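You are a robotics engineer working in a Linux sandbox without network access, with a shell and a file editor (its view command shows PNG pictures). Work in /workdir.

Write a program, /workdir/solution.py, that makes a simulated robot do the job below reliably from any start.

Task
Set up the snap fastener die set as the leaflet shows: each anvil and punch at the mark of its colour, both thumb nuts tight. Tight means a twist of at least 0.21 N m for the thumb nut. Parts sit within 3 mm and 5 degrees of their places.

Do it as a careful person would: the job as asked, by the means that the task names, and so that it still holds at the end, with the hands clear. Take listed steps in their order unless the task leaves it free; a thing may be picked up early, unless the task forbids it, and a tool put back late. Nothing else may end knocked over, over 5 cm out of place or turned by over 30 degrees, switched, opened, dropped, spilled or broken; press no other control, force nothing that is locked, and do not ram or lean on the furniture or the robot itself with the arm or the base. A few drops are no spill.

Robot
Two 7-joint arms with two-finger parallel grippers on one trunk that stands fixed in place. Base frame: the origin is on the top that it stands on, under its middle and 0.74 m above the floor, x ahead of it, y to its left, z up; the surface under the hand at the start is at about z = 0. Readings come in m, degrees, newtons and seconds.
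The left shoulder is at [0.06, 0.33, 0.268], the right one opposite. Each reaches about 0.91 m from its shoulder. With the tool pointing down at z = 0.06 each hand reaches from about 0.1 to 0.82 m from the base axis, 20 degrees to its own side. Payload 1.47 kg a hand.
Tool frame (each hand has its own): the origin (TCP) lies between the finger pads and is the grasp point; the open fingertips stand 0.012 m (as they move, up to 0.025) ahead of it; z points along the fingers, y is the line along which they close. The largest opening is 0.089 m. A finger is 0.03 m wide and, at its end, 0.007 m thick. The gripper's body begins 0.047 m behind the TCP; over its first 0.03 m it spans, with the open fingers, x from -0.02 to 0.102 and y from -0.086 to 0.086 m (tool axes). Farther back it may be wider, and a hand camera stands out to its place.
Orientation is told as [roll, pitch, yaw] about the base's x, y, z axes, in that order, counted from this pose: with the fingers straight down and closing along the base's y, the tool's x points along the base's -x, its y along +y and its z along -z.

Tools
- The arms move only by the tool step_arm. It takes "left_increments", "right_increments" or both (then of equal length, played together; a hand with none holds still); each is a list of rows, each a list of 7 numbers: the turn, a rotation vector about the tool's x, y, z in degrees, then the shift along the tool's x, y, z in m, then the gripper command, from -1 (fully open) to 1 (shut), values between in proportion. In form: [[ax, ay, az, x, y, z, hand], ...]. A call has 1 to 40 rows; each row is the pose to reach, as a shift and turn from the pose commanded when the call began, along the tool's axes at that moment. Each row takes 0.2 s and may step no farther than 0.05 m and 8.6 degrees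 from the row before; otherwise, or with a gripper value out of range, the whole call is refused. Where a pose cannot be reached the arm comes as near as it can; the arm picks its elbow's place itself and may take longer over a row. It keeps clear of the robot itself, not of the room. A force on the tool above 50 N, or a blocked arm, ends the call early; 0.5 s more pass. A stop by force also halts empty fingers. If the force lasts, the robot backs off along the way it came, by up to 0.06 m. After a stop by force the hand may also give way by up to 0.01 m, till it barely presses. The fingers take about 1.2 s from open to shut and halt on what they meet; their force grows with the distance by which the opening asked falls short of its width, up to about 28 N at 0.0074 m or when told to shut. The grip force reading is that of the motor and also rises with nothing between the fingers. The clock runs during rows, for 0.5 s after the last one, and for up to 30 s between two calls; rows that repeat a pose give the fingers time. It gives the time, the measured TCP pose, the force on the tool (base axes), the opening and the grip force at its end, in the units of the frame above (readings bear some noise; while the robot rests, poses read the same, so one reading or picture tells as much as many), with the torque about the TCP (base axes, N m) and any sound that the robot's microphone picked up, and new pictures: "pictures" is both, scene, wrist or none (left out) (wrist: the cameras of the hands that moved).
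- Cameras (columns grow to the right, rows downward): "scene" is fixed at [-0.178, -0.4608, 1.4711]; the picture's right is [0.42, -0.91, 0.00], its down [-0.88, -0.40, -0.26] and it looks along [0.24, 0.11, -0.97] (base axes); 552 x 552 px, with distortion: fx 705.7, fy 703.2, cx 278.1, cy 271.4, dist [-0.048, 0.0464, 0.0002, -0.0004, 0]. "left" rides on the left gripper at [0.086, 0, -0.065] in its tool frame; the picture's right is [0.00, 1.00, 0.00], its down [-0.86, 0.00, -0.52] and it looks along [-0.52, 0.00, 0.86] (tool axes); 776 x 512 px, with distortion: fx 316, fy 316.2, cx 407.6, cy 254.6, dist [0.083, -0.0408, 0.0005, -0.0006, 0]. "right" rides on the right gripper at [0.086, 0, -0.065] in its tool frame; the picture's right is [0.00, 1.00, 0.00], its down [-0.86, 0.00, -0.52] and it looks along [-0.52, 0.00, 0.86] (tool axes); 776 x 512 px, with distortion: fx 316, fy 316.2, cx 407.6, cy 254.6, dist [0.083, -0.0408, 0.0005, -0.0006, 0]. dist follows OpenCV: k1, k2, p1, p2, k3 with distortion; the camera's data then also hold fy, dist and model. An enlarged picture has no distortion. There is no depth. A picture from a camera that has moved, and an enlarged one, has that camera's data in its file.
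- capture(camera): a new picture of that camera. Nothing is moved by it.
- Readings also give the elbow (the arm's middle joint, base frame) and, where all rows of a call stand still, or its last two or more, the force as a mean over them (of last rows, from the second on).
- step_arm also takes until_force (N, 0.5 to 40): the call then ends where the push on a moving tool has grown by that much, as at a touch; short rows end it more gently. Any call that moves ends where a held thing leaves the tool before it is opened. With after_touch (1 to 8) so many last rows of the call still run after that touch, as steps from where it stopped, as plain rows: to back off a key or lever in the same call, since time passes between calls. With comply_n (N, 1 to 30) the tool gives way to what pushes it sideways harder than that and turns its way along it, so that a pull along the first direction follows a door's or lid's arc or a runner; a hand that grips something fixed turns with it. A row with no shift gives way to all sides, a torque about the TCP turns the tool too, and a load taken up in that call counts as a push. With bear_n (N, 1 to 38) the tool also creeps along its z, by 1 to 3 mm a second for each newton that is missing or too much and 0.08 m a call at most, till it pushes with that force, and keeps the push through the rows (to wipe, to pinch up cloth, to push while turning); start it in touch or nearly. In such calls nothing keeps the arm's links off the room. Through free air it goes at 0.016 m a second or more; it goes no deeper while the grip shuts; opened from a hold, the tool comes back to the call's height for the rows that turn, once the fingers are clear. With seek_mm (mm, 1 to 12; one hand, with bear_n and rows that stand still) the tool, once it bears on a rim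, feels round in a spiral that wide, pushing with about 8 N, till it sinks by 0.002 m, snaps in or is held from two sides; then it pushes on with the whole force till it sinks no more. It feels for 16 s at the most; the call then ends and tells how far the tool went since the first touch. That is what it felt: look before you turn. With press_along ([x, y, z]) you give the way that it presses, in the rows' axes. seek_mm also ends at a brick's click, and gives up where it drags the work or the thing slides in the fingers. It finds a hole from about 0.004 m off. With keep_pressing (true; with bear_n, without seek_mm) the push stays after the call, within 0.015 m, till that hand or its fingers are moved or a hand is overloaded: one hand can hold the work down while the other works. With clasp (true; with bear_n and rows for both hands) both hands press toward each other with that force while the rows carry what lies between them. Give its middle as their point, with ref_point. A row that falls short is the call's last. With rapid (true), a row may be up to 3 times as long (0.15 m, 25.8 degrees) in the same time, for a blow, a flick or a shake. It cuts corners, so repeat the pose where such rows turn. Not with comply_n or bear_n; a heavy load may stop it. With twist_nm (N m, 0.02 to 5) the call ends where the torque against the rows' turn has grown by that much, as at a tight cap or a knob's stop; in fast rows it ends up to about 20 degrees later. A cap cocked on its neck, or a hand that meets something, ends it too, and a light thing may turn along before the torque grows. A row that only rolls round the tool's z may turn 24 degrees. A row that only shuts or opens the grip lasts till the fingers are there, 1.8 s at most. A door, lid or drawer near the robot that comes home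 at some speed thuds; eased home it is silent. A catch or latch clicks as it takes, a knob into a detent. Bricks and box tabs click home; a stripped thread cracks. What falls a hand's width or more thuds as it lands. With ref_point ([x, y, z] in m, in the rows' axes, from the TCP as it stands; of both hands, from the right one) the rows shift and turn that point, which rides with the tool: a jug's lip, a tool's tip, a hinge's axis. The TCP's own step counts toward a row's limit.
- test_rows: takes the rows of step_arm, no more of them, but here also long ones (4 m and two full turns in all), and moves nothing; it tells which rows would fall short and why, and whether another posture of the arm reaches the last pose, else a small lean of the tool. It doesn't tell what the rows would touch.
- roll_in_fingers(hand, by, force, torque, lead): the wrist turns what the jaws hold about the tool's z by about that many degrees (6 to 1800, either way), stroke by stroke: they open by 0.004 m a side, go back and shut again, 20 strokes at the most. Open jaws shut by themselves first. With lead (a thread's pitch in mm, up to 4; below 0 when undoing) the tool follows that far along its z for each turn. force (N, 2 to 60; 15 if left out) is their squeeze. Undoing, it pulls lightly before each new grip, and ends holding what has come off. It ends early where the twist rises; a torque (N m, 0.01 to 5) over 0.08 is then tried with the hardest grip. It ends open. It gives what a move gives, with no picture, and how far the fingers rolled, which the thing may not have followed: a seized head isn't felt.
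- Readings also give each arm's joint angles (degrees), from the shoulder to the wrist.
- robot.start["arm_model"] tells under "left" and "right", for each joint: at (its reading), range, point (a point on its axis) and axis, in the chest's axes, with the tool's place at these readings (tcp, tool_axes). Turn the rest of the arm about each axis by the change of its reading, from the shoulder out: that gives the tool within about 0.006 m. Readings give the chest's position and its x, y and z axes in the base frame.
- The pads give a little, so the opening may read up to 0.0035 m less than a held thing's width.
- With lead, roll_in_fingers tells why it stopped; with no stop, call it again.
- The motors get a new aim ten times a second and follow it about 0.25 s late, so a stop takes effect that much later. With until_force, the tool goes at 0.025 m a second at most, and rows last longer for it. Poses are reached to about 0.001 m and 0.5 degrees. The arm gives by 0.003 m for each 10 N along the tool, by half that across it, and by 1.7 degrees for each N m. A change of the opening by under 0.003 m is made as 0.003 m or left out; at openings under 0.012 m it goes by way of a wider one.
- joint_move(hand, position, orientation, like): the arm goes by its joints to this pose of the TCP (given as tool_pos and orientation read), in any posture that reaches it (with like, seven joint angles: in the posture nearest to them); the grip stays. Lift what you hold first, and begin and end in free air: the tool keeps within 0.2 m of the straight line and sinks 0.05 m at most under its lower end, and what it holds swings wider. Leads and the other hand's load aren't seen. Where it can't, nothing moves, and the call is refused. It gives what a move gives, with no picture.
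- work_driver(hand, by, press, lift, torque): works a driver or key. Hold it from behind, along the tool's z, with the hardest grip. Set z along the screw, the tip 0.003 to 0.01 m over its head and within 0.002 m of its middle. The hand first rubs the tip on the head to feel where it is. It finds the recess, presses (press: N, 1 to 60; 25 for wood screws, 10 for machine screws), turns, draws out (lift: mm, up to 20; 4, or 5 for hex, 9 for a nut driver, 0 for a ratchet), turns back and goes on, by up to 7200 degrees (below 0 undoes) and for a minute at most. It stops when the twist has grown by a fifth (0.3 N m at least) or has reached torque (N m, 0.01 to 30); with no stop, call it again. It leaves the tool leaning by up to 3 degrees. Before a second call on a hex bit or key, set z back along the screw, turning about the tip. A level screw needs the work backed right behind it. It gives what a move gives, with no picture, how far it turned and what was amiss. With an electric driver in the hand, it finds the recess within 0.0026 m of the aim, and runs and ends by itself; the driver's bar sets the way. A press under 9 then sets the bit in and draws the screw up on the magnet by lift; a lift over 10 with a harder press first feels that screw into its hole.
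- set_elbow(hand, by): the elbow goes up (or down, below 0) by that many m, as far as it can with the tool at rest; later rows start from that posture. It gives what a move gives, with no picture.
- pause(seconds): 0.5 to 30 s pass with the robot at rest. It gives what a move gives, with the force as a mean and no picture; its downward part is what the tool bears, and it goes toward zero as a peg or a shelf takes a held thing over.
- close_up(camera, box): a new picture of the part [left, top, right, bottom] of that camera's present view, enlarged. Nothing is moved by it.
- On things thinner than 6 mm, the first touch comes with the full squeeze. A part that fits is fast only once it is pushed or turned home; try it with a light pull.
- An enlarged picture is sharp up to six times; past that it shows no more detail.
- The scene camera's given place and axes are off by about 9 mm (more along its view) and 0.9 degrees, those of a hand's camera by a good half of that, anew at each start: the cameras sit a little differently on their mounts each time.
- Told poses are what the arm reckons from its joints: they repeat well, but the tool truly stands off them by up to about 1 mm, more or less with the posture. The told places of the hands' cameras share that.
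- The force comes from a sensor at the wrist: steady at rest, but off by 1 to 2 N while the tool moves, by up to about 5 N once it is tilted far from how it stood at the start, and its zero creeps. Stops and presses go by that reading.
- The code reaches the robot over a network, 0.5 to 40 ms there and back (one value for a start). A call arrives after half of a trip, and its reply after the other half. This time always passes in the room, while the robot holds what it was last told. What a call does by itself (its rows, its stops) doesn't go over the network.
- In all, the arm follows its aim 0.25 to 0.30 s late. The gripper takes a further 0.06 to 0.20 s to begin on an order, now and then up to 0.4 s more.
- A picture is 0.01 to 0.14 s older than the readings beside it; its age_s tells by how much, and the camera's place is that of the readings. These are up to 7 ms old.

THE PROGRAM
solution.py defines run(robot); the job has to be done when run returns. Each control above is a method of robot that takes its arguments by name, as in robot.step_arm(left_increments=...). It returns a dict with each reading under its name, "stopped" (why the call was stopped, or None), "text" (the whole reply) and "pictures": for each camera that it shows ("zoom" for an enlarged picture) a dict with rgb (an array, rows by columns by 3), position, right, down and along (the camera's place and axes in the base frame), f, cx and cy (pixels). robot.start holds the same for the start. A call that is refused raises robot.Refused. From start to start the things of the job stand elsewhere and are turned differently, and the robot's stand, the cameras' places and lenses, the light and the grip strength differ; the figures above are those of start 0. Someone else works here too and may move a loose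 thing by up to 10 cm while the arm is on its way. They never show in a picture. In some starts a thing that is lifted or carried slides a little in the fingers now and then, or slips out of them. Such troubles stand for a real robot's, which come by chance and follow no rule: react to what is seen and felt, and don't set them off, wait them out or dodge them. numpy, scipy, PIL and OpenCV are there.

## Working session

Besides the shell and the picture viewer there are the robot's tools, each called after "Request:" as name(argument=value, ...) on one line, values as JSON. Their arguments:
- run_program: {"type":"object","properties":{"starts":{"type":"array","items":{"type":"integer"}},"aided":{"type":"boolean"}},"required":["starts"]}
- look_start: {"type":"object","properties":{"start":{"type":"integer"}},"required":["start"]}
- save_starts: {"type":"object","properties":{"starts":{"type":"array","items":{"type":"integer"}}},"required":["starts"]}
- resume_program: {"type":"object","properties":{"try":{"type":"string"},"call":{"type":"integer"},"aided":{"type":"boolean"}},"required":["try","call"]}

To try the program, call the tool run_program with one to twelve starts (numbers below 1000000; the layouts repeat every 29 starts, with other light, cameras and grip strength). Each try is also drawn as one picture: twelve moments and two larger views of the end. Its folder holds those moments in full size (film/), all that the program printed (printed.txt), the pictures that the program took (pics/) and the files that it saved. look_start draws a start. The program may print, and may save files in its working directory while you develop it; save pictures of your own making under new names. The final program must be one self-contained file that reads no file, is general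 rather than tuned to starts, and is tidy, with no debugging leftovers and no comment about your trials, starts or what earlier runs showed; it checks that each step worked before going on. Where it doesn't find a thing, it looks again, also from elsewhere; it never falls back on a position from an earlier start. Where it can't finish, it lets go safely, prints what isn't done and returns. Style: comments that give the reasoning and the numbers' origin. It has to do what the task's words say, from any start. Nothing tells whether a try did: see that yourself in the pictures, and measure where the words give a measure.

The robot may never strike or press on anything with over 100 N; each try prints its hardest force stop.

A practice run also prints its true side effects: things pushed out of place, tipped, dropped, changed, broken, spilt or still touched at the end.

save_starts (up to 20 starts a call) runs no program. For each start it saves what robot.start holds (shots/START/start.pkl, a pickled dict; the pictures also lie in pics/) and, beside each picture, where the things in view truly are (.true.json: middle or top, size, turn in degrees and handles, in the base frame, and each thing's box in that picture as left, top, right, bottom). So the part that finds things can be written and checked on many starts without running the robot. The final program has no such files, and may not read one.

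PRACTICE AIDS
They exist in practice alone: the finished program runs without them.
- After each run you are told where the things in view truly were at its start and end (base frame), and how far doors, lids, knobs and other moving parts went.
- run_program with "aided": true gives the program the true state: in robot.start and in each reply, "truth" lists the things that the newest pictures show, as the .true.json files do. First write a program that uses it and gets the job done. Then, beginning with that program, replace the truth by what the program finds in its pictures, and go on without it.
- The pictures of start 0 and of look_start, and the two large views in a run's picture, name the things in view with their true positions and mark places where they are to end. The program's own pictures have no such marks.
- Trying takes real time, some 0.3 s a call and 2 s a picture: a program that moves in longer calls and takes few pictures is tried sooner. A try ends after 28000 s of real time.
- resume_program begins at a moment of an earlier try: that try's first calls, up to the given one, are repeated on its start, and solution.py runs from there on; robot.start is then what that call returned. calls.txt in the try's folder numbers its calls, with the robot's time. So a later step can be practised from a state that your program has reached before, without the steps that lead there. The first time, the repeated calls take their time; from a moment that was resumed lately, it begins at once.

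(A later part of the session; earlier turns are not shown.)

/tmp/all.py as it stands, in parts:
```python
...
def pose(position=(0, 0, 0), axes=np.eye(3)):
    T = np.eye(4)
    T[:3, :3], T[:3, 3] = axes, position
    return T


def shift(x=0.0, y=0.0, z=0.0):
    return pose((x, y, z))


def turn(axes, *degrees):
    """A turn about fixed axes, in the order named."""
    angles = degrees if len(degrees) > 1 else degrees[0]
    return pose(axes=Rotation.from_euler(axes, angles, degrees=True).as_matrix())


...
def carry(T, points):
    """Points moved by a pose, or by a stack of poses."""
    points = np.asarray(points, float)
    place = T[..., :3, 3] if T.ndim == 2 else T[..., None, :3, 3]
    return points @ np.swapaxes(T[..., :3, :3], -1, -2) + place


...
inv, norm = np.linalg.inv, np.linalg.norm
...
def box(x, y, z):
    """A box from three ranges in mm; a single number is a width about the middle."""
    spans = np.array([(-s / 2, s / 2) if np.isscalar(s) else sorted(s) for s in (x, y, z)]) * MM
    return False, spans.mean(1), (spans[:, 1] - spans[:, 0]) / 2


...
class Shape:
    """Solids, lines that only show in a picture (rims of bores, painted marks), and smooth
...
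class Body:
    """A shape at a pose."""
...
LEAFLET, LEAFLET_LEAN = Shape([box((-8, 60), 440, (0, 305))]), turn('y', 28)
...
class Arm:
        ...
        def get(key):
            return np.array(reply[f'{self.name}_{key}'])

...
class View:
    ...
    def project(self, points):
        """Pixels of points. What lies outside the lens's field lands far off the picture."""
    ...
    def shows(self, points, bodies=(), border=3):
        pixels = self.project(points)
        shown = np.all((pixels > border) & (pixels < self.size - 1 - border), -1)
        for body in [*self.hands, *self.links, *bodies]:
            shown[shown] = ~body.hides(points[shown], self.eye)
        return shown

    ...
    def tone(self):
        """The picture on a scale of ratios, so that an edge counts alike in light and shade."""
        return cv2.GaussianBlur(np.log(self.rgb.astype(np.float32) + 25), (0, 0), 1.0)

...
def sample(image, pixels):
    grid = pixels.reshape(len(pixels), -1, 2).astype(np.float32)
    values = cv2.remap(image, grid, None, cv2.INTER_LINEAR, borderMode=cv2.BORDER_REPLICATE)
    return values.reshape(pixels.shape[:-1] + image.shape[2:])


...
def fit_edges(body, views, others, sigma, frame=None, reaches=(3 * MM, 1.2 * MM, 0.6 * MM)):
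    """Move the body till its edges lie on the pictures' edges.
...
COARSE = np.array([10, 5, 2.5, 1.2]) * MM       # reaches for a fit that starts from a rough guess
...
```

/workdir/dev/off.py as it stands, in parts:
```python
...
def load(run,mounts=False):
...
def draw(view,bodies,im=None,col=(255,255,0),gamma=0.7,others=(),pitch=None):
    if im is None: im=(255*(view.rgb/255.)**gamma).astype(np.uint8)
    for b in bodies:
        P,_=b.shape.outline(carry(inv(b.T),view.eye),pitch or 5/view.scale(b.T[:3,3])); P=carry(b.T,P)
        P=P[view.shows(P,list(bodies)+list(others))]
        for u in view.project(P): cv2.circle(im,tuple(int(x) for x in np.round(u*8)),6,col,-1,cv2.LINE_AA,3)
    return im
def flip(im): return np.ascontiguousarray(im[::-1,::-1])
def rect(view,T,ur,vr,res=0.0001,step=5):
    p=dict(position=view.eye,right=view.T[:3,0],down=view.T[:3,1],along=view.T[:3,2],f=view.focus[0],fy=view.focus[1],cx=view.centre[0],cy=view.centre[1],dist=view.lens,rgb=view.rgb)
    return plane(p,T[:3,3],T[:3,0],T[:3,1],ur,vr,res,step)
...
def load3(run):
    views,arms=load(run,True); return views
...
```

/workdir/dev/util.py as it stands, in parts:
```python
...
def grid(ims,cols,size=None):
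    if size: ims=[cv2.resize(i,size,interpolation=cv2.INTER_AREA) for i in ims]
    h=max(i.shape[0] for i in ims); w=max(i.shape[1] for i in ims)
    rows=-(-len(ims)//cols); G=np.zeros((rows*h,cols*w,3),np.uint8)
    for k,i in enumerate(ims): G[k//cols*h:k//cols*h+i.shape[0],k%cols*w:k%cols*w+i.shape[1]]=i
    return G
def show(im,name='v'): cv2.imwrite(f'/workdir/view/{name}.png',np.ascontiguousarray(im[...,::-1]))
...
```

View /workdir/runs/030_start23/film/11_815s.png

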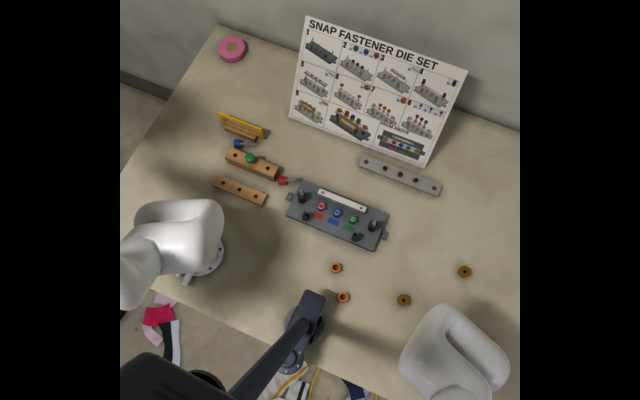

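```bash
cd /workdir/dev && cat > t42.py <<'E'
from off import *
import re
for run in sorted(os.listdir('/workdir/runs')):
    d='/workdir/runs/'+run
    if int(run[:3])<19 or not os.path.exists(d+'/views.pkl'): continue
    cks=sorted(glob.glob(d+'/ck*.pkl'),key=lambda f:int(re.findall(r'ck(\d+)',f)[0]))
    if not cks: continue
    s=pickle.load(open(cks[0],'rb')); L=[T for k,T in s['fixtures'] if k=='LEAFLET']
    meta=[]
    with open(d+'/views.pkl','rb') as fh:
        while fh.peek(1): meta+=pickle.load(fh)
    tr=None
    for m in meta:
        t=m.get('truth')
        if t:
            t=t['things'] if isinstance(t,dict) else t
            tr=next((x for x in t if x['name']=='leaflet'),tr)
    if L and tr:
        L=L[0]; yaw=tr['yaw']+90
        foot=np.array(tr['centre'])*(1,1,0)-0.0965*turn('z',yaw)[:3,0]
        print(run,foot*1e3,(L[:3,3]-foot)*1e3,yaw,round(np.degrees(np.arctan2(-L[0,1],L[1,1]))-yaw,1))
    else: print(run,len(L) and L[0][:3,3],None)
E
python3 t42.py; cat ../src/e_view.py | sed -n 1,184p
```

```text
020_start0 [ 0.46 -0.2   0.  ] None
020_start2 [ 0.52 -0.09  0.  ] None
020_start4 [0.51 0.05 0.  ] None
020_start5 [0.53 0.02 0.  ] None
022_start10 [ 0.53 -0.04  0.  ] None
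022_start4 [0.51 0.05 0.  ] None
022_start5 [0.52 0.01 0.  ] None
022_start6 [ 0.49 -0.11  0.  ] None
022_start7 [ 0.51 -0.21  0.  ] None
022_start8 [ 0.47 -0.05  0.  ] None
023_start11 [0.52 0.18 0.  ] None
023_start12 [ 0.52 -0.01  0.  ] None
023_start13 [0.48 0.13 0.  ] None
023_start14 [ 0.52 -0.19  0.  ] None
023_start15 [ 0.5  -0.23  0.  ] None
023_start16 [ 0.52 -0.04  0.  ] None
024_start1 [ 0.46 -0.09 -0.  ] None
024_start17 [0.51 0.01 0.  ] None
024_start18 [0.51 0.01 0.  ] None
024_start19 [ 0.52 -0.08 -0.  ] None
024_start3 [0.5  0.04 0.  ] None
024_start9 [ 0.53 -0.07 -0.  ] None
025_start9 [ 0.53 -0.07 -0.  ] None
026_start12 [ 0.52 -0.01  0.  ] None
026_start17 [507.5  40.    0. ] [ 1.79 -2.09 -0.  ] 0.0 -2.3
027_start14 [ 0.51 -0.2   0.  ] None
027_start18 [0.51 0.01 0.  ] None
028_start14 [ 0.51 -0.2   0.  ] None
030_start21 [0.54 0.03 0.  ] None
030_start23 [0.5  0.07 0.  ] None


# ---------------------------------------------------------------------------------------------
# Seeing: a picture from a hand camera, and the fit of a shape's edges to pictures.
# ---------------------------------------------------------------------------------------------

# Hue from, hue to (degrees) and least saturation, once the table's colour is taken for white.
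COLOURS = {'red': (-20, 9, 0.33), 'orange': (12, 29, 0.55), 'wood': (24, 38, 0.22),
           'yellow': (36, 58, 0.42), 'green': (120, 170, 0.3), 'blue': (215, 245, 0.38)}


class View:
    """A picture, with the robot as it stood for it."""

    def __init__(self, picture, arm):
        self.arm, self.rgb = arm, picture['rgb']
        axes = np.c_[picture['right'], picture['down'], picture['along']]
        self.told = pose(picture['position'], Rotation.from_matrix(axes).as_matrix())
        self.focus = np.array([picture['f'], picture.get('fy', picture['f'])])
        self.centre = np.array([picture['cx'], picture['cy']])
        self.lens = np.array(picture.get('dist', np.zeros(5)), float)
        self.size = np.array(self.rgb.shape[1::-1])
        self.tool = arm.T
        # Pads that press on a part look sunk into it, and hide that much more of its outline.
        self.hands = [Body(a.hand(camera=a is not arm, wider=-4 * MM if a.held else 0), a.T)
                      for a in (arm, arm.other)]
        self.links = [Balls(a.chain.forward(a.q)[1][0], a.chain.radii) for a in (arm, arm.other)]

    @property
    def T(self):
        return self.told @ self.arm.mount

    @property
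    def eye(self):
        return self.T[:3, 3]

    def project(self, points):
        """Pixels of points. What lies outside the lens's field lands far off the picture."""
        local = carry(inv(self.T), points)
        xy = local[..., :2] / np.maximum(local[..., 2:], 1e-4)
        x, y, r2 = xy[..., 0], xy[..., 1], np.minimum(np.sum(xy * xy, -1), 2.5)
        k1, k2, p1, p2, k3 = self.lens
        gain = 1 + r2 * (k1 + r2 * (k2 + r2 * k3))
        bent = np.stack([x * (gain + 2 * p1 * y + 2 * p2 * x) + p2 * r2,
                         y * (gain + 2 * p2 * x + 2 * p1 * y) + p1 * r2], -1)
        return np.clip(np.where(r2[..., None] < 2.5, bent, xy) * self.focus + self.centre, -1e4, 1e4)

    def rays(self, pixels):
        xy = (np.reshape(pixels, (-1, 1, 2)) - self.centre) / self.focus
        xy = cv2.undistortPoints(xy, np.eye(3), self.lens)[:, 0]
        return unit(np.c_[xy, np.ones(len(xy))] @ self.T[:3, :3].T)

    def at_height(self, pixels, z):
        """Where the rays of these pixels meet a level plane."""
        rays = self.rays(pixels)
        return self.eye + rays * ((z - self.eye[2]) / np.minimum(rays[:, 2:], -0.05))

    def scale(self, point):
        """Pixels to the metre at a point."""
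        return self.focus[0] / max(carry(inv(self.T), point)[2], 0.02)

    def shows(self, points, bodies=(), border=3):
        pixels = self.project(points)
        shown = np.all((pixels > border) & (pixels < self.size - 1 - border), -1)
        for body in [*self.hands, *self.links, *bodies]:
            shown[shown] = ~body.hides(points[shown], self.eye)
        return shown

    def tone(self):
        """The picture on a scale of ratios, so that an edge counts alike in light and shade."""
        return cv2.GaussianBlur(np.log(self.rgb.astype(np.float32) + 25), (0, 0), 1.0)

    def masks(self):
        """Where the picture has each colour."""
        balanced = cv2.GaussianBlur(self.rgb.astype(np.float32), (0, 0), 0.7) / self.arm.white
        hue, saturation, value = cv2.split(cv2.cvtColor(balanced, cv2.COLOR_RGB2HSV))
        lit = value > 0.12
        masks = {name: ((hue - low) % 360 < high - low) & (saturation > least) & lit
                 for name, (low, high, least) in COLOURS.items()}
        masks['wood'] &= ~masks['orange'] & ~masks['yellow']
        # Glare burns the flat top of a brass nut out to white.
        _, patches = cv2.connectedComponents(np.uint8(self.rgb[..., :2].min(2) > 240))
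        rim = cv2.dilate(np.uint8(masks['yellow']), np.ones((5, 5))) > 0
        masks['yellow'] |= np.isin(patches, patches[rim]) & (patches > 0)
        masks['white'] = (value > 0.42) & (saturation < 0.25)

        def shade(width):
            """Brightness against what is left when dark spots under this width are wiped out."""
            size = int(width * self.focus[0] / max(self.eye[2], 0.1)) | 1
            return value / (cv2.morphologyEx(value, cv2.MORPH_CLOSE, np.ones((size, size))) + 1e-3)

        # In glare a black part is as light as a shadow, but a shadow keeps the table's warm tint.
        cool = balanced[..., 2] > 1.05 * balanced[..., 0]
        masks['black'] = (shade(0.06) < np.where(cool, 0.58, 0.3)) & ((saturation < 0.38) | ~lit)
        masks['hole'] = shade(0.02) < 0.75
        return {name: mask.astype(np.uint8) for name, mask in masks.items()}

    def blobs(self, colour, z):
        """The patches of a colour, each as its pixels laid on the level plane at height z, and
        with its area as seen face on."""
        _, labels, stats, _ = cv2.connectedComponentsWithStats(self.masks[colour])
        for label, (left, top, width, height, count) in enumerate(stats):
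            if label and count > 4:
                inside = np.argwhere(labels[top:top + height, left:left + width] == label)
                points = self.at_height(inside[::1 + count // 400, ::-1] + (left, top), z)
                way = carry(inv(self.T), points.mean(0))
                yield points, count * (way[2] / self.focus[0]) ** 2 * way[2] / norm(way)

    def has(self, colour, points):
        """Whether the picture has this colour at each point."""
        return sample(self.masks[colour], np.round(self.project(points))[:, None])[:, 0] > 0


def sample(image, pixels):
    grid = pixels.reshape(len(pixels), -1, 2).astype(np.float32)
    values = cv2.remap(image, grid, None, cv2.INTER_LINEAR, borderMode=cv2.BORDER_REPLICATE)
    return values.reshape(pixels.shape[:-1] + image.shape[2:])


def edges_near(view, body, others, reach):
    """The body's visible edge points, their normals in the picture, and for each the offsets
    (m) and strengths (0 to 1) of the four clearest edges within reach along that normal."""
    scale = view.scale(body.T[:3, 3])
    local, ways = body.shape.outline(carry(inv(body.T), view.eye), max(7 / scale, 1.2 * MM))
    points, ways = carry(body.T, local), ways @ body.T[:3, :3].T
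    shown = view.shows(points, [body, *others]) & (points[:, 2] > -2 * MM)
    points, pixels = points[shown], view.project(points[shown])
    if len(points) < 6:
        return None
    tangents = unit(view.project(points + 0.1 * MM * ways[shown]) - pixels)
    normals = tangents[:, ::-1] * (1, -1)
    half = int(max(reach * scale, 2)) + 3
    steps = np.arange(-half, half + 1)
    lines = pixels[:, None] + steps[:, None] * normals[:, None]
    profile = np.mean([sample(view.tone, lines + t * tangents[:, None]) for t in (-3, -1, 1, 3)], 0)
    slope = norm(profile[:, 2:] - profile[:, :-2], axis=-1) / 2
    before, here, after = slope[:, :-2], slope[:, 1:-1], slope[:, 2:]
    # Grain alone gives slopes of up to 0.012 a pixel; a plain edge has 0.05 and more.
    strength = np.clip((here - 0.012) / 0.04, 0, 1) * (here > before) * (here >= after)
    offsets = steps[2:-2] + (after - before) / np.maximum(4 * here - 2 * before - 2 * after, 1e-6)
    best = np.argsort(-strength - here * (strength > 0), 1)[:, :4]
    return (points, pixels, normals, np.take_along_axis(offsets, best, 1) / scale,
            np.take_along_axis(strength, best, 1))


def fit_edges(body, views, others, sigma, frame=None, reaches=(3 * MM, 1.2 * MM, 0.6 * MM)):
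    """Move the body till its edges lie on the pictures' edges.

    sigma tells how far it may turn (degrees) and shift (mm) along the axes of frame. Each edge
    point is drawn to the picture's edges near it, by a pull that narrows step by step, so that
    shadows and neighbours lose their say. Returns the pose and the share of the edge points
    that found an edge."""
    frame = pose(body.T[:3, 3]) if frame is None else frame
    sigma = np.r_[np.radians(sigma[:3]), np.array(sigma[3:]) * MM] + 1e-9
    start, v, share = inv(frame) @ body.T, np.zeros(6), 0.0
    for reach in reaches:
        now, rows = frame @ nudge(v) @ start, []
        probes = [frame @ nudge(v + 1e-5 * d) @ start @ inv(now) for d in np.eye(6)]
        for view in views:
            found = edges_near(view, Body(body.shape, now), others, reach)
            if found:
                points, pixels, normals, offsets, strengths = found
                moves = view.project(carry(np.array(probes), points)) - pixels
                scale = view.scale(now[:3, 3])
                rows.append((np.sum(moves * normals, -1).T / 1e-5 / scale, offsets, strengths,
                             np.full(len(points), max(0.8 / scale, 0.15 * MM))))
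        if not rows:
            return now, 0.0
        J, offsets, strengths, grain = (np.concatenate(column) for column in zip(*rows))
        step = np.zeros(6)
        for width in np.geomspace(0.6 * reach, 0.2 * reach, 8):
            width = np.maximum(width, grain)
            miss = offsets - (J @ step)[:, None]
            pull = strengths * np.exp(-0.5 * (miss / width[:, None]) ** 2)
            # Neighbouring points err together, so five of them count as one.
            pull = pull / (pull.sum(1, keepdims=True) + 0.1) / (5 * width[:, None] ** 2)
            H = J.T @ (J * pull.sum(1, keepdims=True)) + np.diag(sigma ** -2)
            step = np.linalg.solve(H, J.T @ np.sum(pull * offsets, 1) - v / sigma ** 2)
        v += step
        near = np.abs(offsets - (J @ step)[:, None]) < 2 * grain[:, None]
        share = np.minimum(2.5 * strengths * near, 1).max(1).mean()
    return frame @ nudge(v) @ start, share
```

```bash
cd /workdir/dev && cat > t43.py <<'E'
from off import *
import sys
run=sys.argv[1]
V=load3(run)
s=pickle.load(open(sorted(glob.glob(f'/workdir/runs/{run}/ck*.pkl'),key=lambda f:int(f.split('/ck')[1][:-4]))[0],'rb'))
for a,d in zip(('left','right'),s['arms']):
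    for v in V:
        if v.arm.name==a: v.arm.mount=d['mount']
L=[T for k,T in s['fixtures'] if k=='LEAFLET'][0]
W=[v for v in V[:24] if v.tag=='whole']
paper=Shape([box(0,420,(0,305))])
true=shift(0.5195,0.078)@LEAFLET_LEAN
ims=[]
for v in W:
    im=draw(v,[Body(paper,L)]); im=draw(v,[Body(paper,true)],im,(255,0,0))
    ims.append(flip(im))
print(len(ims),L[:3,3])
show(grid(ims[:9],3))
E
python3 t43.py 030_start23; grep -n "def grid" -A8 util.py; grep -n "def show" -A5 util.py
```

```text
9 [0.5  0.07 0.  ]
25:def grid(ims,cols,size=None):
26-    if size: ims=[cv2.resize(i,size,interpolation=cv2.INTER_AREA) for i in ims]
27-    h=max(i.shape[0] for i in ims); w=max(i.shape[1] for i in ims)
28-    rows=-(-len(ims)//cols); G=np.zeros((rows*h,cols*w,3),np.uint8)
29-    for k,i in enumerate(ims): G[k//cols*h:k//cols*h+i.shape[0],k%cols*w:k%cols*w+i.shape[1]]=i
30-    return G
31-def show(im,name='v'): cv2.imwrite(f'/workdir/view/{name}.png',np.ascontiguousarray(im[...,::-1]))
32-def label(im,t,org=(5,18)):
33-    im=np.ascontiguousarray(im); cv2.putText(im,str(t),org,0,0.55,(0,0,0),3); cv2.putText(im,str(t),org,0,0.55,(255,255,0),1); return im
31:def show(im,name='v'): cv2.imwrite(f'/workdir/view/{name}.png',np.ascontiguousarray(im[...,::-1]))
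32-def label(im,t,org=(5,18)):
33-    im=np.ascontiguousarray(im); cv2.putText(im,str(t),org,0,0.55,(0,0,0),3); cv2.putText(im,str(t),org,0,0.55,(255,255,0),1); return im
34-def plane(p,O,U,V,ur,vr,res=0.00025,step=10):
35-    """rectify on plane O+u*U+v*V; u to the right, v upward; ranges in mm"""
36-    us=np.arange(ur[0]/1e3,ur[1]/1e3,res); vs=np.arange(vr[1]/1e3,vr[0]/1e3,-res)
```

View /workdir/view/v.png

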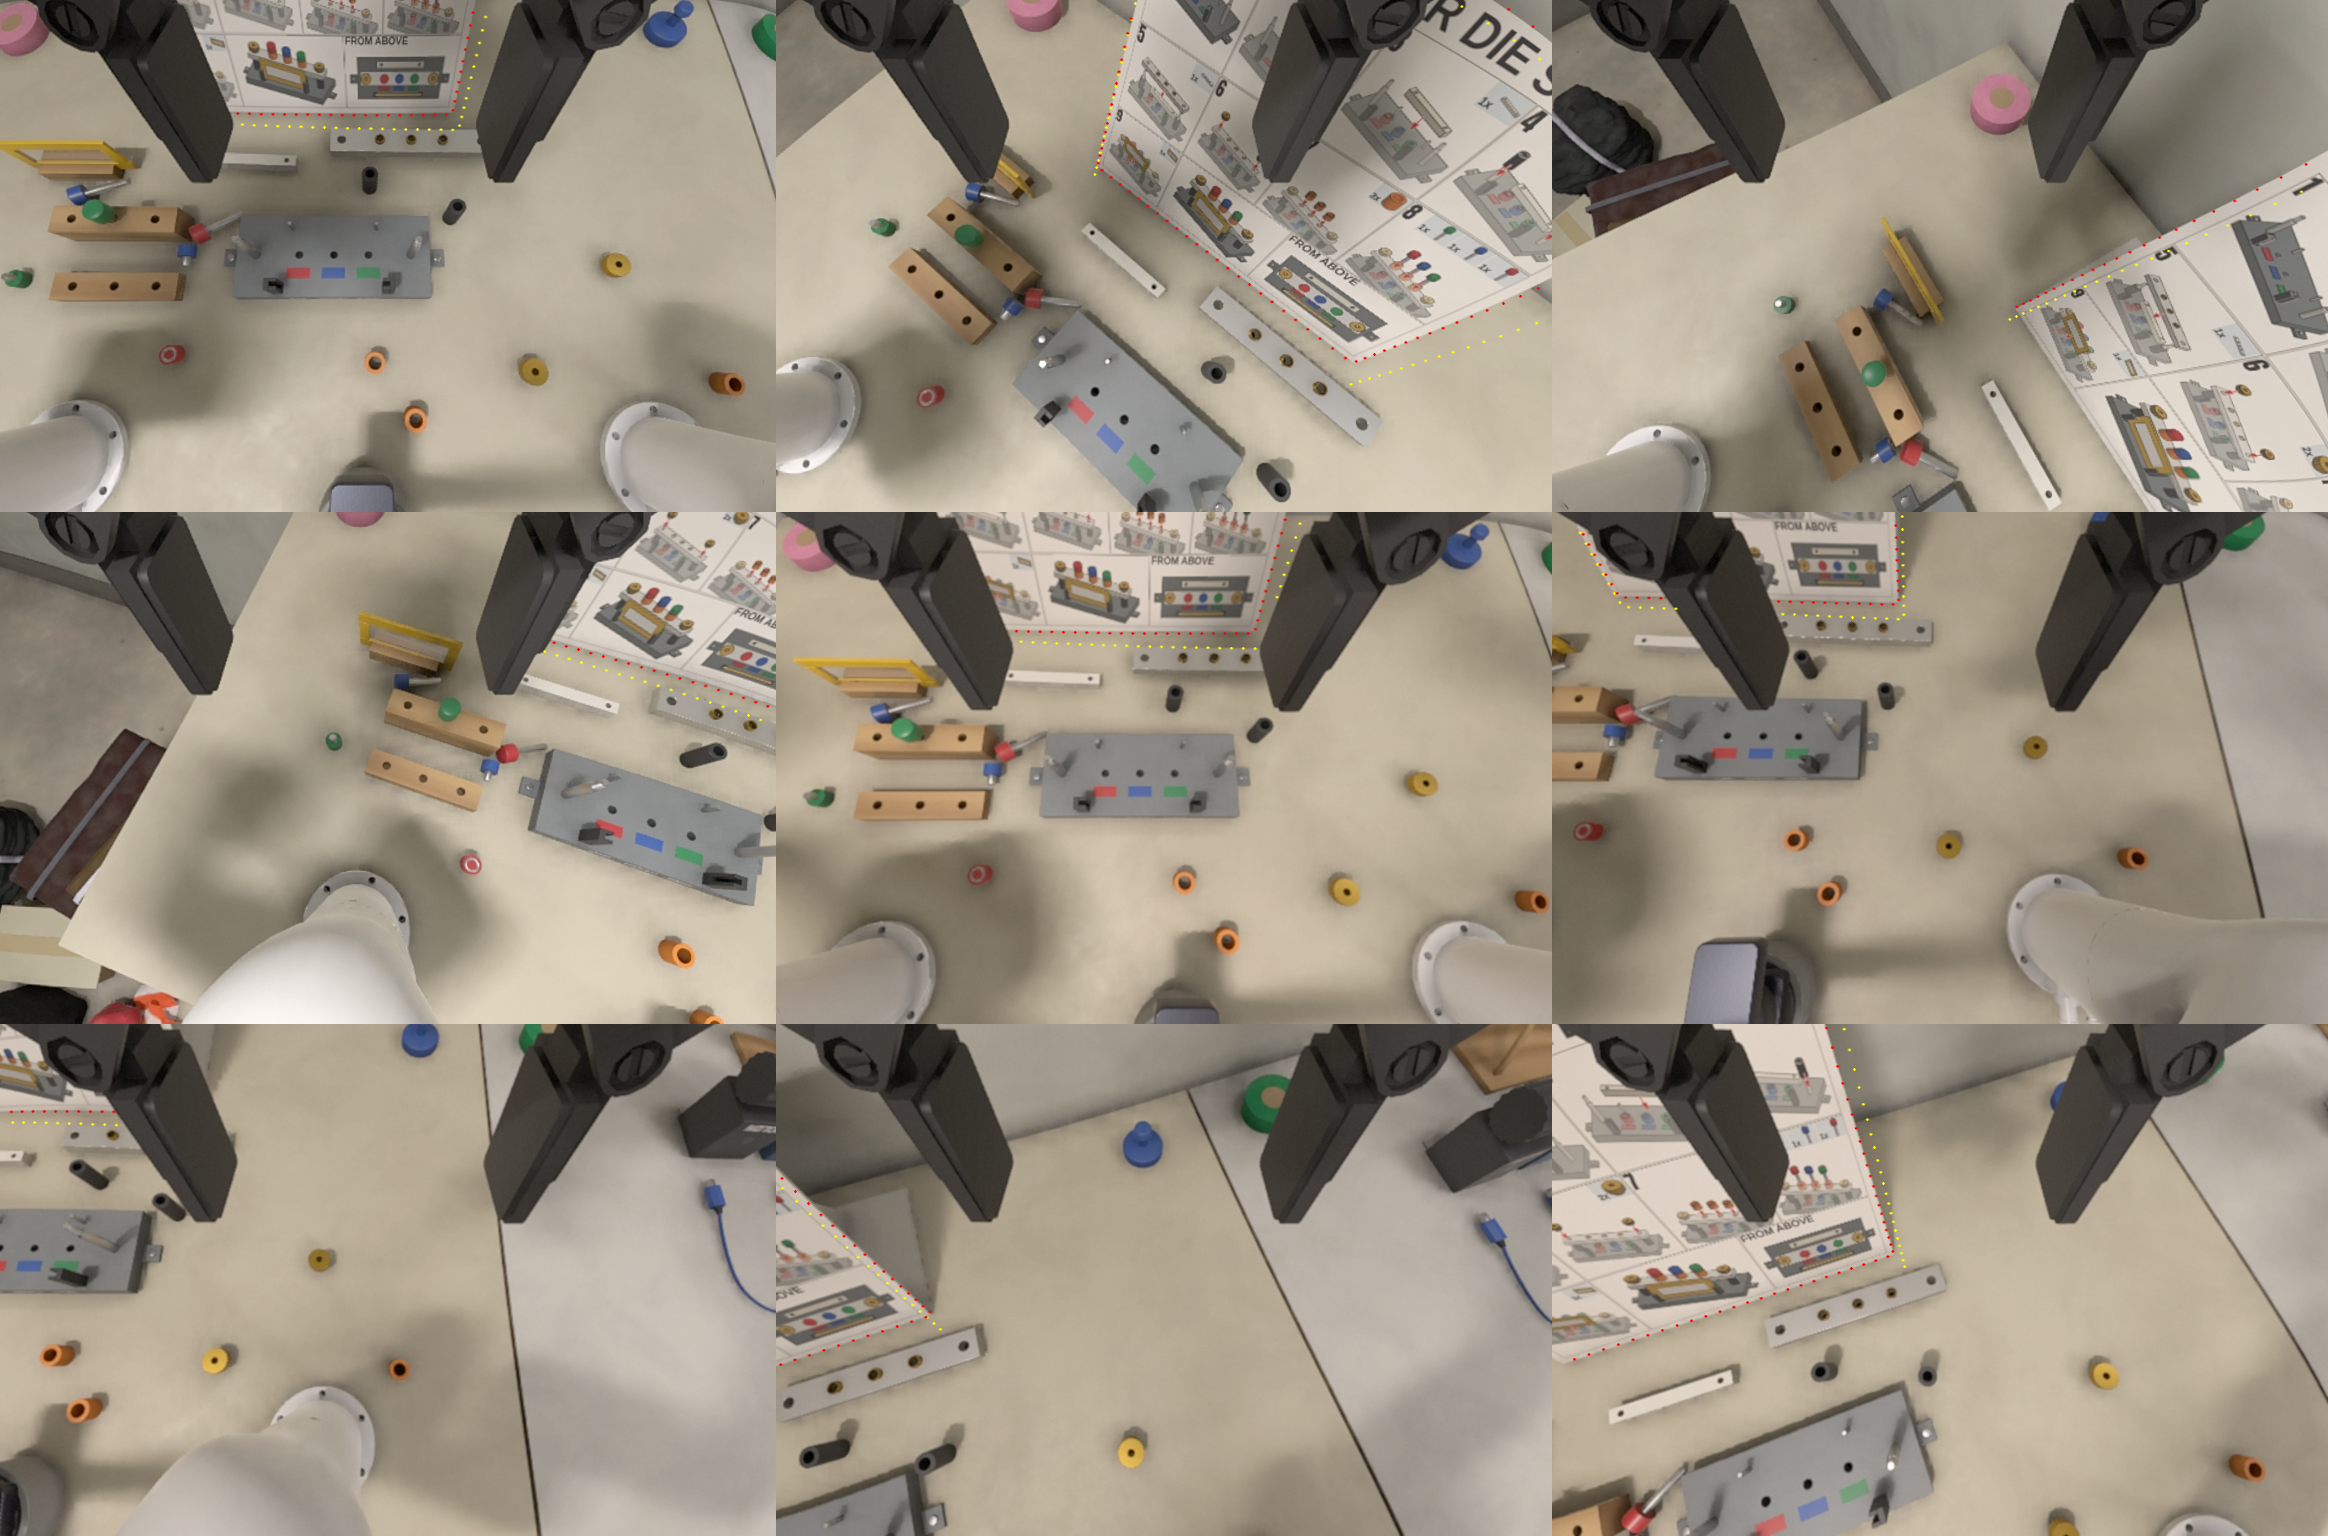

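```bash
cd /workdir/dev && cat > t44.py <<'E'
from off import *
def survey_views(run):
    V=load3(run)
    s=pickle.load(open(sorted(glob.glob(f'/workdir/runs/{run}/ck*.pkl'),key=lambda f:int(f.split('/ck')[1][:-4]))[0],'rb'))
    for a,d in zip(('left','right'),s['arms']):
        for v in V:
            if v.arm.name==a: v.arm.mount=d['mount']
    L=[T for k,T in s['fixtures'] if k=='LEAFLET'][0]
    return [v for v in V if v.tag=='whole' and not any(k=='LEAFLET' for k,_ in v.meta['state']['fixtures'])],L
if __name__=='__main__':
    W,L=survey_views('030_start23')
    true=shift(0.5195,0.078)@LEAFLET_LEAN@pose(axes=np.array([[0,0,-1],[-1,0,0],[0,1,0.]]))
    show(grid([rect(W[i],true,(-230,230),(-20,330),0.0005,20) for i in (1,8)],2))
E
python3 t44.py; sed -n 1,16p ../src/g_find.py
```

```text
# ---------------------------------------------------------------------------------------------
# Finding things in pictures.
# ---------------------------------------------------------------------------------------------

COARSE = np.array([10, 5, 2.5, 1.2]) * MM       # reaches for a fit that starts from a rough guess
# How freely a fit may turn (degrees) and shift (mm) a long thing: across it, along it and upward.
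UPRIGHT, TUMBLED = (0, 0, 4, 8, 8, 0.2), (8, 8, 4, 8, 8, 6)


def in_area(points):
    """Whether points lie on the table in front of the robot, within the arms' reach."""
    return (np.abs(points[..., 0] - 0.31) < 0.4) & (np.abs(points[..., 1]) < 0.85)
```

View /workdir/view/v.png

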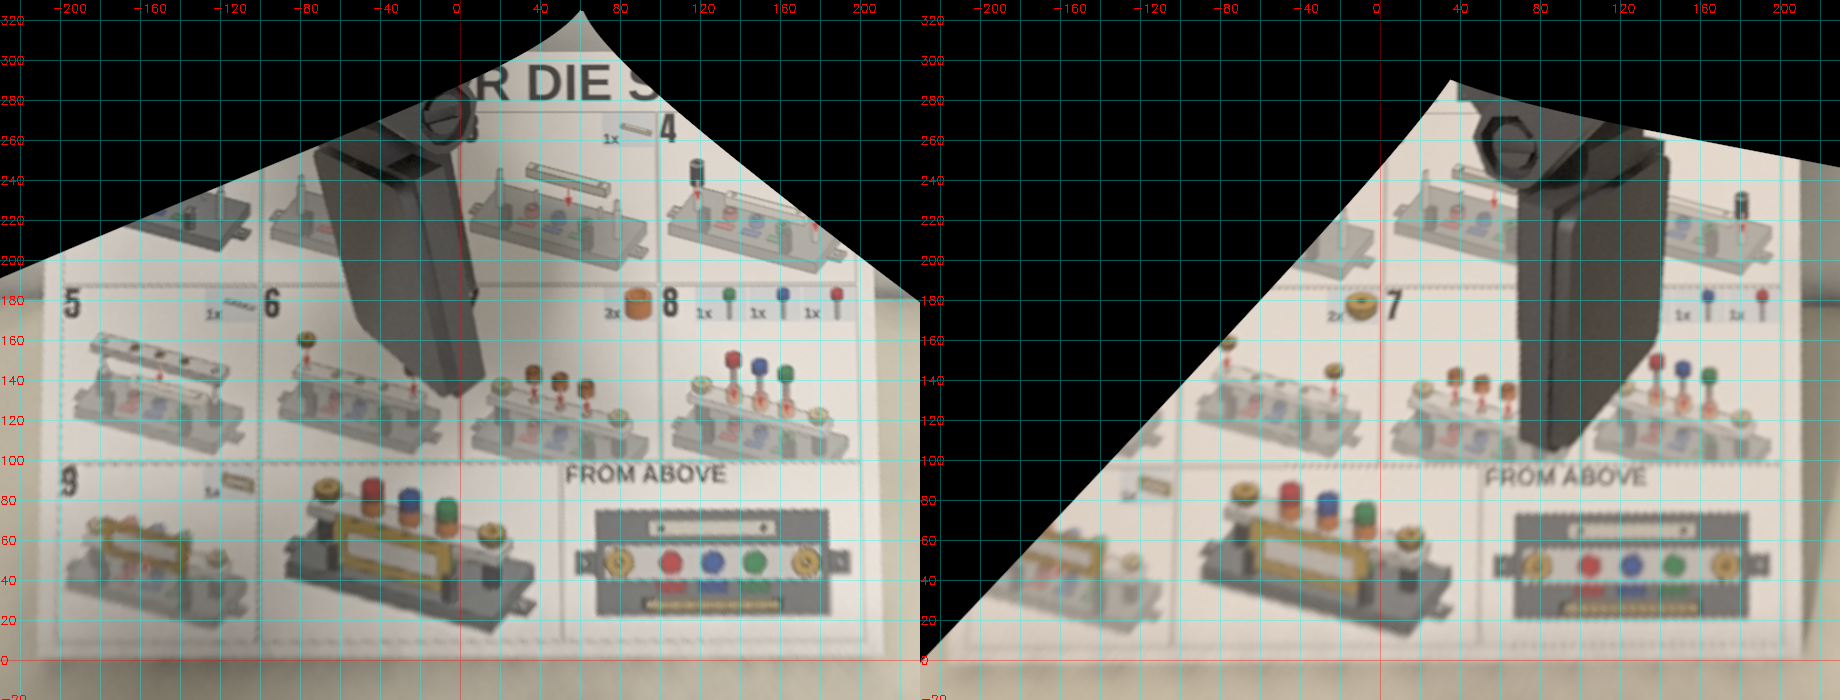

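```bash
cd /workdir/dev && cat > t45.py <<'E'
from t44 import *
from multiprocessing import Pool
TR={1:(0.557,-0.059,2),13:(0.577,0.134,2),17:(0.604,0.04,0),4:(0.602,0.042,-2),21:(0.63,0.034,1),23:(0.616,0.078,0)}
def coarse(views):
    sheet = carry(LEAFLET_LEAN, [(0, y, z) for y in np.linspace(-0.19, 0.19, 11) for z in np.linspace(0.025, 0.2, 6)])
    border = [(-0.015, y, 0) for y in np.linspace(-0.2, 0.2, 9)]
    border += [(0.5 * z, y, z) for y in (-0.23, 0.23) for z in (0.02, 0.05, 0.08, 0.11)]
    places = np.array([(x, y, 0) for x in np.arange(0.35, 0.7, 0.015) for y in np.arange(-0.5, 0.5, 0.02)])
    points = places[:, None] + np.r_[sheet, border]
    printed, shown = np.zeros((2,) + points.shape[:2])
    for view in views:
        spread = cv2.morphologyEx(view.tone.mean(2), cv2.MORPH_GRADIENT, np.ones((3, 3)))
        pixels = view.project(points)
        seen = view.shows(points.reshape(-1, 3)).reshape(points.shape[:2])
        printed += seen * sample(cv2.blur(np.float32(spread > 0.08), (13, 13)), pixels)
        shown += seen
    share = printed / (shown + 0.5)
    score = share[:, :len(sheet)].mean(1) - share[:, len(sheet):].mean(1)
    return places[np.argmax(score)]
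def sweep(views,place):
    sheet = carry(LEAFLET_LEAN, [(0, y, z) for y in np.linspace(-0.18, 0.18, 61) for z in np.linspace(0.03, 0.2, 29)])
    feet=np.array([shift(*place+(x,0,0))@turn('z',a) for x in np.arange(-0.04,0.05,0.002) for a in np.arange(-5,5.1,1)])
    P=carry(feet,sheet); S=[]
    for v in views:
        g=v.tone.mean(2); g=g-cv2.GaussianBlur(g,(0,0),5)
        S.append(sample(g,v.project(P))*v.shows(carry(shift(*place),sheet),border=15))
    S=np.array(S); sc=(S.sum(0)**2-(S**2).sum(0)).sum(1)/(S**2).sum((0,2))
    return feet[sc.argmax()],sc.max()
def xy(T): return np.r_[T[:2,3]*1e3,np.degrees(np.arctan2(-T[0,1],T[1,1]))]
def job(run):
    W,L=survey_views(run)
    if len(W)<4: return ''
    c=coarse(W); t=time.time()
    paper=Shape([box(0,420,(0,305))],[box(0,402,(9,99)),box(0,402,(188,275))])
    feet=[shift(*c+(x,y,0)) for x in (-0.015,0,0.015,0.03) for y in (-0.01,0.01)]
    fits=sorted((fit_edges(Body(paper,f@LEAFLET_LEAN),W,[],(0,0,2,8,8,0),f,COARSE) for f in feet),key=lambda f:-f[1])
    T=fits[0][0]; t=time.time()-t
    t2=time.time(); S,sc=sweep(W,c); t2=time.time()-t2
    n=int(run.split('start')[1]); tr=''
    if n in TR: x,y,a=TR[n]; tr=xy(shift(x,y)@turn('z',a)@shift(-0.0965))-xy(T)
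    ds=np.r_[(inv(S)@T)[0,3]*1e3,xy(T)[2]-xy(S)[2]]
    return f'{run} {len(W)} new {xy(T).round(1)} {fits[0][1]:.2f} old-new {(xy(L)-xy(T)).round(1)} coarse-new {(c[:2]*1e3-xy(T)[:2]).round()} new-sweep {ds.round(1)} {sc:.2f} true-new {tr} {t:.0f}s {t2:.0f}s'
if __name__=='__main__':
  runs=[r for r in sorted(os.listdir('/workdir/runs')) if r[:3] in('020','022','023','024','026','027','030')]
  with Pool(4) as p:
    for s in p.imap(job,runs): print(s,flush=True)
E
nproc; OMP_NUM_THREADS=1 timeout 570 python3 t45.py
```

```text
2
020_start0 9 new [ 471.7 -191.4    2.1] 0.68 old-new [-9.5 -4.1 -0. ] coarse-new [-32.  11.] new-sweep [ 6.9 -1.9] 2.99 true-new  1s 1s
020_start2 9 new [518.  -94.1   2.5] 0.73 old-new [0. 0. 0.] coarse-new [-18.  14.] new-sweep [ 3.2 -0.5] 3.67 true-new  1s 1s
020_start4 9 new [508.8  50.5  -1.5] 0.71 old-new [0. 0. 0.] coarse-new [-24. -11.] new-sweep [1.5 0.5] 2.80 true-new [-3.28 -5.17 -0.46] 1s 1s
020_start5 9 new [526.5  18.4   1.8] 0.72 old-new [-0.8  6.6 -2.3] coarse-new [-27.   2.] new-sweep [0.5 0.8] 3.32 true-new  1s 1s
022_start10 9 new [530.2 -35.7  -0.4] 0.79 old-new [0. 0. 0.] coarse-new [-0. 16.] new-sweep [ 2.2 -0.4] 3.94 true-new  1s 1s
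022_start4 9 new [508.5  51.   -1.5] 0.79 old-new [0. 0. 0.] coarse-new [ -8. -11.] new-sweep [2.1 0.5] 3.87 true-new [-2.93 -5.67 -0.49] 1s 1s
022_start5 9 new [527.6  15.7   1.9] 0.77 old-new [-4.3 -2.4 -1.7] coarse-new [-28.   4.] new-sweep [-0.7 -1.1] 3.48 true-new  1s 1s
022_start6 9 new [ 500.1 -104.6   -2.2] 0.57 old-new [-11.4  -2.8  -0.5] coarse-new [-30. -15.] new-sweep [12.7  2.8] 3.76 true-new  1s 1s
022_start7 9 new [ 512.5 -214.9    1.2] 0.73 old-new [-3.7  4.9 -1.6] coarse-new [-27.  15.] new-sweep [1.2 0.2] 2.29 true-new  1s 1s
022_start8 9 new [472.8 -51.5   2.8] 0.81 old-new [0. 0. 0.] coarse-new [-18.  -9.] new-sweep [ 4.3 -0.2] 3.47 true-new  1s 1s
023_start11 9 new [516.3 182.6   1.4] 0.87 old-new [0. 0. 0.] coarse-new [-16.  -3.] new-sweep [ 4.4 -0.6] 3.01 true-new  1s 1s
023_start12 9 new [516.4  -5.3  -3.2] 0.90 old-new [0. 0. 0.] coarse-new [-1.  5.] new-sweep [ 3.7 -0.2] 3.88 true-new  1s 1s
023_start13 9 new [481.9 130.2   1.7] 0.78 old-new [-6.3  4.  -1.9] coarse-new [-27.  10.] new-sweep [0.7 0.7] 3.13 true-new [-1.3   0.46  0.34] 1s 1s
023_start14 9 new [ 516.3 -195.     0.4] 0.62 old-new [0. 0. 0.] coarse-new [-1. -5.] new-sweep [5.1 2.4] 2.60 true-new  1s 1s
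023_start15 9 new [ 499.8 -228.    -1.3] 0.67 old-new [0. 0. 0.] coarse-new [-15. -12.] new-sweep [ 2.6 -0.3] 3.26 true-new  1s 1s
023_start16 9 new [522.3 -36.7   0.8] 0.73 old-new [0. 0. 0.] coarse-new [-22.  -3.] new-sweep [ 4.3 -0.2] 2.55 true-new  1s 1s
024_start1 9 new [469.  -89.7  -0.6] 0.37 old-new [-10.1   0.2   0.1] coarse-new [-29. -10.] new-sweep [ 9.3 -2.6] 3.08 true-new [-8.41 27.3   2.55] 1s 2s
024_start17 9 new [510.4  28.8   0.3] 0.68 old-new [ -0.3 -17.8  -0.2] coarse-new [-25.  -9.] new-sweep [3.4 0.3] 3.50 true-new [-2.88 11.19 -0.27] 1s 1s
024_start18 9 new [507.  13.  -2.] 0.58 old-new [0. 0. 0.] coarse-new [-7.  7.] new-sweep [1.3 0. ] 3.10 true-new  1s 1s
024_start19 9 new [528.7 -82.6  -1.9] 0.88 old-new [-4.7 -0.5  1.1] coarse-new [-29.   3.] new-sweep [ 4.8 -0.9] 3.58 true-new  1s 1s
024_start3 9 new [503.3  43.3   0.2] 0.84 old-new [0. 0. 0.] coarse-new [-3. -3.] new-sweep [1.3 0.2] 3.85 true-new  1s 2s
024_start9 9 new [529.  -66.3   1.4] 0.72 old-new [0. 0. 0.] coarse-new [-14.   6.] new-sweep [ 7.7 -1.6] 3.09 true-new  0s 1s
026_start12 9 new [516.7  -5.2  -3.2] 0.89 old-new [0. 0. 0.] coarse-new [-2.  5.] new-sweep [ 4.  -0.2] 3.78 true-new  1s 1s
026_start17 9 new [510.4  33.2   0.3] 0.65 old-new [-1.1  4.7 -2.6] coarse-new [-25. -13.] new-sweep [3.4 0.3] 3.43 true-new [-2.92  6.79 -0.26] 1s 1s
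027_start14 9 new [ 510.4 -195.7   -0.6] 0.73 old-new [0. 0. 0.] coarse-new [ 5. -4.] new-sweep [-0.7  1.4] 2.42 true-new  1s 1s
027_start18 9 new [507.6  11.9  -2. ] 0.62 old-new [0. 0. 0.] coarse-new [-8.  8.] new-sweep [1.9 0. ] 4.09 true-new  1s 1s
030_start21 9 new [535.3  31.7   0.9] 0.82 old-new [0. 0. 0.] coarse-new [-20.   8.] new-sweep [ 2.2 -0.1] 3.46 true-new [-1.81  0.63  0.05] 0s 1s
030_start23 9 new [521.3  77.9   0.1] 0.85 old-new [-23.2  -8.2  -1.4] coarse-new [-36. -18.] new-sweep [2.3 0.1] 3.48 true-new [-1.76  0.1  -0.1 ] 0s 1s
```

```bash
cd /workdir/dev && sed -i 's/feet=\[shift(\*c+(x,y,0)) for x in (-0.015,0,0.015,0.03) for y in (-0.01,0.01)\]/feet=[shift(*c+(x,y,0))@turn("z",a) for x in np.arange(-0.01,0.05,0.01) for y in np.arange(-0.03,0.04,0.015) for a in (-2,2)]/; s/Pool(4)/Pool(2)/' t45.py && OMP_NUM_THREADS=1 timeout 570 python3 t45.py | sed -E 's/old-new \[[^]]*\]//'
```

```text
020_start0 9 new [ 467.2 -199.1    4.2] 0.78  coarse-new [-27.  19.] new-sweep [1.8 0.2] 2.99 true-new  3s 1s
020_start2 9 new [517.2 -86.2   2.7] 0.85  coarse-new [-17.   6.] new-sweep [ 2.9 -0.3] 3.67 true-new  3s 1s
020_start4 9 new [508.6  43.3  -1.5] 0.80  coarse-new [-24.  -3.] new-sweep [1.5 0.5] 2.80 true-new [-3.03  2.08 -0.51] 3s 1s
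020_start5 9 new [526.5  18.4   1.8] 0.72  coarse-new [-26.   2.] new-sweep [0.5 0.8] 3.32 true-new  3s 1s
022_start10 9 new [530.  -43.5  -0.3] 0.92  coarse-new [ 0. 24.] new-sweep [ 2.  -0.3] 3.94 true-new  3s 1s
022_start4 9 new [508.2  43.6  -1.5] 0.86  coarse-new [-8. -4.] new-sweep [2.  0.5] 3.87 true-new [-2.61  1.75 -0.47] 3s 1s
022_start5 9 new [527.6  15.8   1.9] 0.78  coarse-new [-28.   4.] new-sweep [-0.7 -1.1] 3.48 true-new  3s 1s
022_start6 9 new [ 490.8 -101.7   -5.4] 0.87  coarse-new [-21. -18.] new-sweep [ 3.2 -0.4] 3.76 true-new  3s 1s
022_start7 9 new [ 512.5 -214.9    1.2] 0.73  coarse-new [-27.  15.] new-sweep [1.2 0.2] 2.29 true-new  3s 1s
022_start8 9 new [472.9 -51.5   2.8] 0.81  coarse-new [-18.  -9.] new-sweep [ 4.3 -0.2] 3.47 true-new  3s 1s
023_start11 9 new [516.3 182.5   1.4] 0.87  coarse-new [-16.  -3.] new-sweep [ 4.4 -0.6] 3.01 true-new  3s 1s
023_start12 9 new [517.    3.3  -3.2] 0.82  coarse-new [-2. -3.] new-sweep [ 3.8 -0.2] 3.88 true-new  3s 1s
023_start13 9 new [481.9 130.1   1.7] 0.78  coarse-new [-27.  10.] new-sweep [0.7 0.7] 3.13 true-new [-1.31  0.52  0.35] 3s 1s
023_start14 9 new [ 510.5 -195.5   -0.6] 0.72  coarse-new [ 5. -5.] new-sweep [-0.7  1.4] 2.60 true-new  3s 1s
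023_start15 9 new [ 499.9 -217.4   -1.2] 0.85  coarse-new [-15. -23.] new-sweep [ 2.5 -0.2] 3.26 true-new  3s 1s
023_start16 9 new [522.3 -36.7   0.8] 0.74  coarse-new [-22.  -3.] new-sweep [ 4.3 -0.2] 2.55 true-new  3s 1s
024_start1 9 new [462.2 -63.6   1.5] 0.83  coarse-new [-22. -36.] new-sweep [ 3.5 -0.5] 3.08 true-new [-1.67  1.21  0.54] 3s 1s
024_start17 9 new [509.6  39.8   0. ] 0.89  coarse-new [-25. -20.] new-sweep [2.6 0. ] 3.50 true-new [-2.08  0.24 -0.02] 3s 1s
024_start18 9 new [506.1 -12.9  -2.2] 0.78  coarse-new [-6. 33.] new-sweep [ 1.3 -0.2] 3.10 true-new  3s 1s
024_start19 9 new [528.7 -82.6  -1.9] 0.88  coarse-new [-29.   3.] new-sweep [ 4.8 -0.9] 3.58 true-new  3s 1s
024_start3 9 new [503.3  43.3   0.2] 0.84  coarse-new [-3. -3.] new-sweep [1.3 0.2] 3.85 true-new  3s 1s
024_start9 9 new [522.5 -65.7   3.6] 0.86  coarse-new [-7.  6.] new-sweep [1.2 0.6] 3.09 true-new  3s 1s
026_start12 9 new [517.7   4.2  -3. ] 0.82  coarse-new [-3. -4.] new-sweep [4.5 0. ] 3.78 true-new  3s 1s
026_start17 9 new [510.2  39.9   0.1] 0.90  coarse-new [-25. -20.] new-sweep [3.2 0.1] 3.43 true-new [-2.68  0.11 -0.14] 3s 1s
027_start14 9 new [ 510.4 -195.7   -0.6] 0.73  coarse-new [ 5. -4.] new-sweep [-0.8  1.4] 2.42 true-new  3s 1s
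027_start18 9 new [506.4 -13.1  -2.1] 0.88  coarse-new [-6. 33.] new-sweep [ 1.5 -0.1] 4.09 true-new  3s 1s
030_start21 9 new [535.3  31.7   1. ] 0.83  coarse-new [-20.   8.] new-sweep [ 2.2 -0. ] 3.46 true-new [-1.79  0.64  0.05] 3s 1s
030_start23 9 new [521.2  77.9   0.1] 0.85  coarse-new [-36. -18.] new-sweep [2.2 0.1] 3.48 true-new [-1.73  0.11 -0.12] 3s 1s
```

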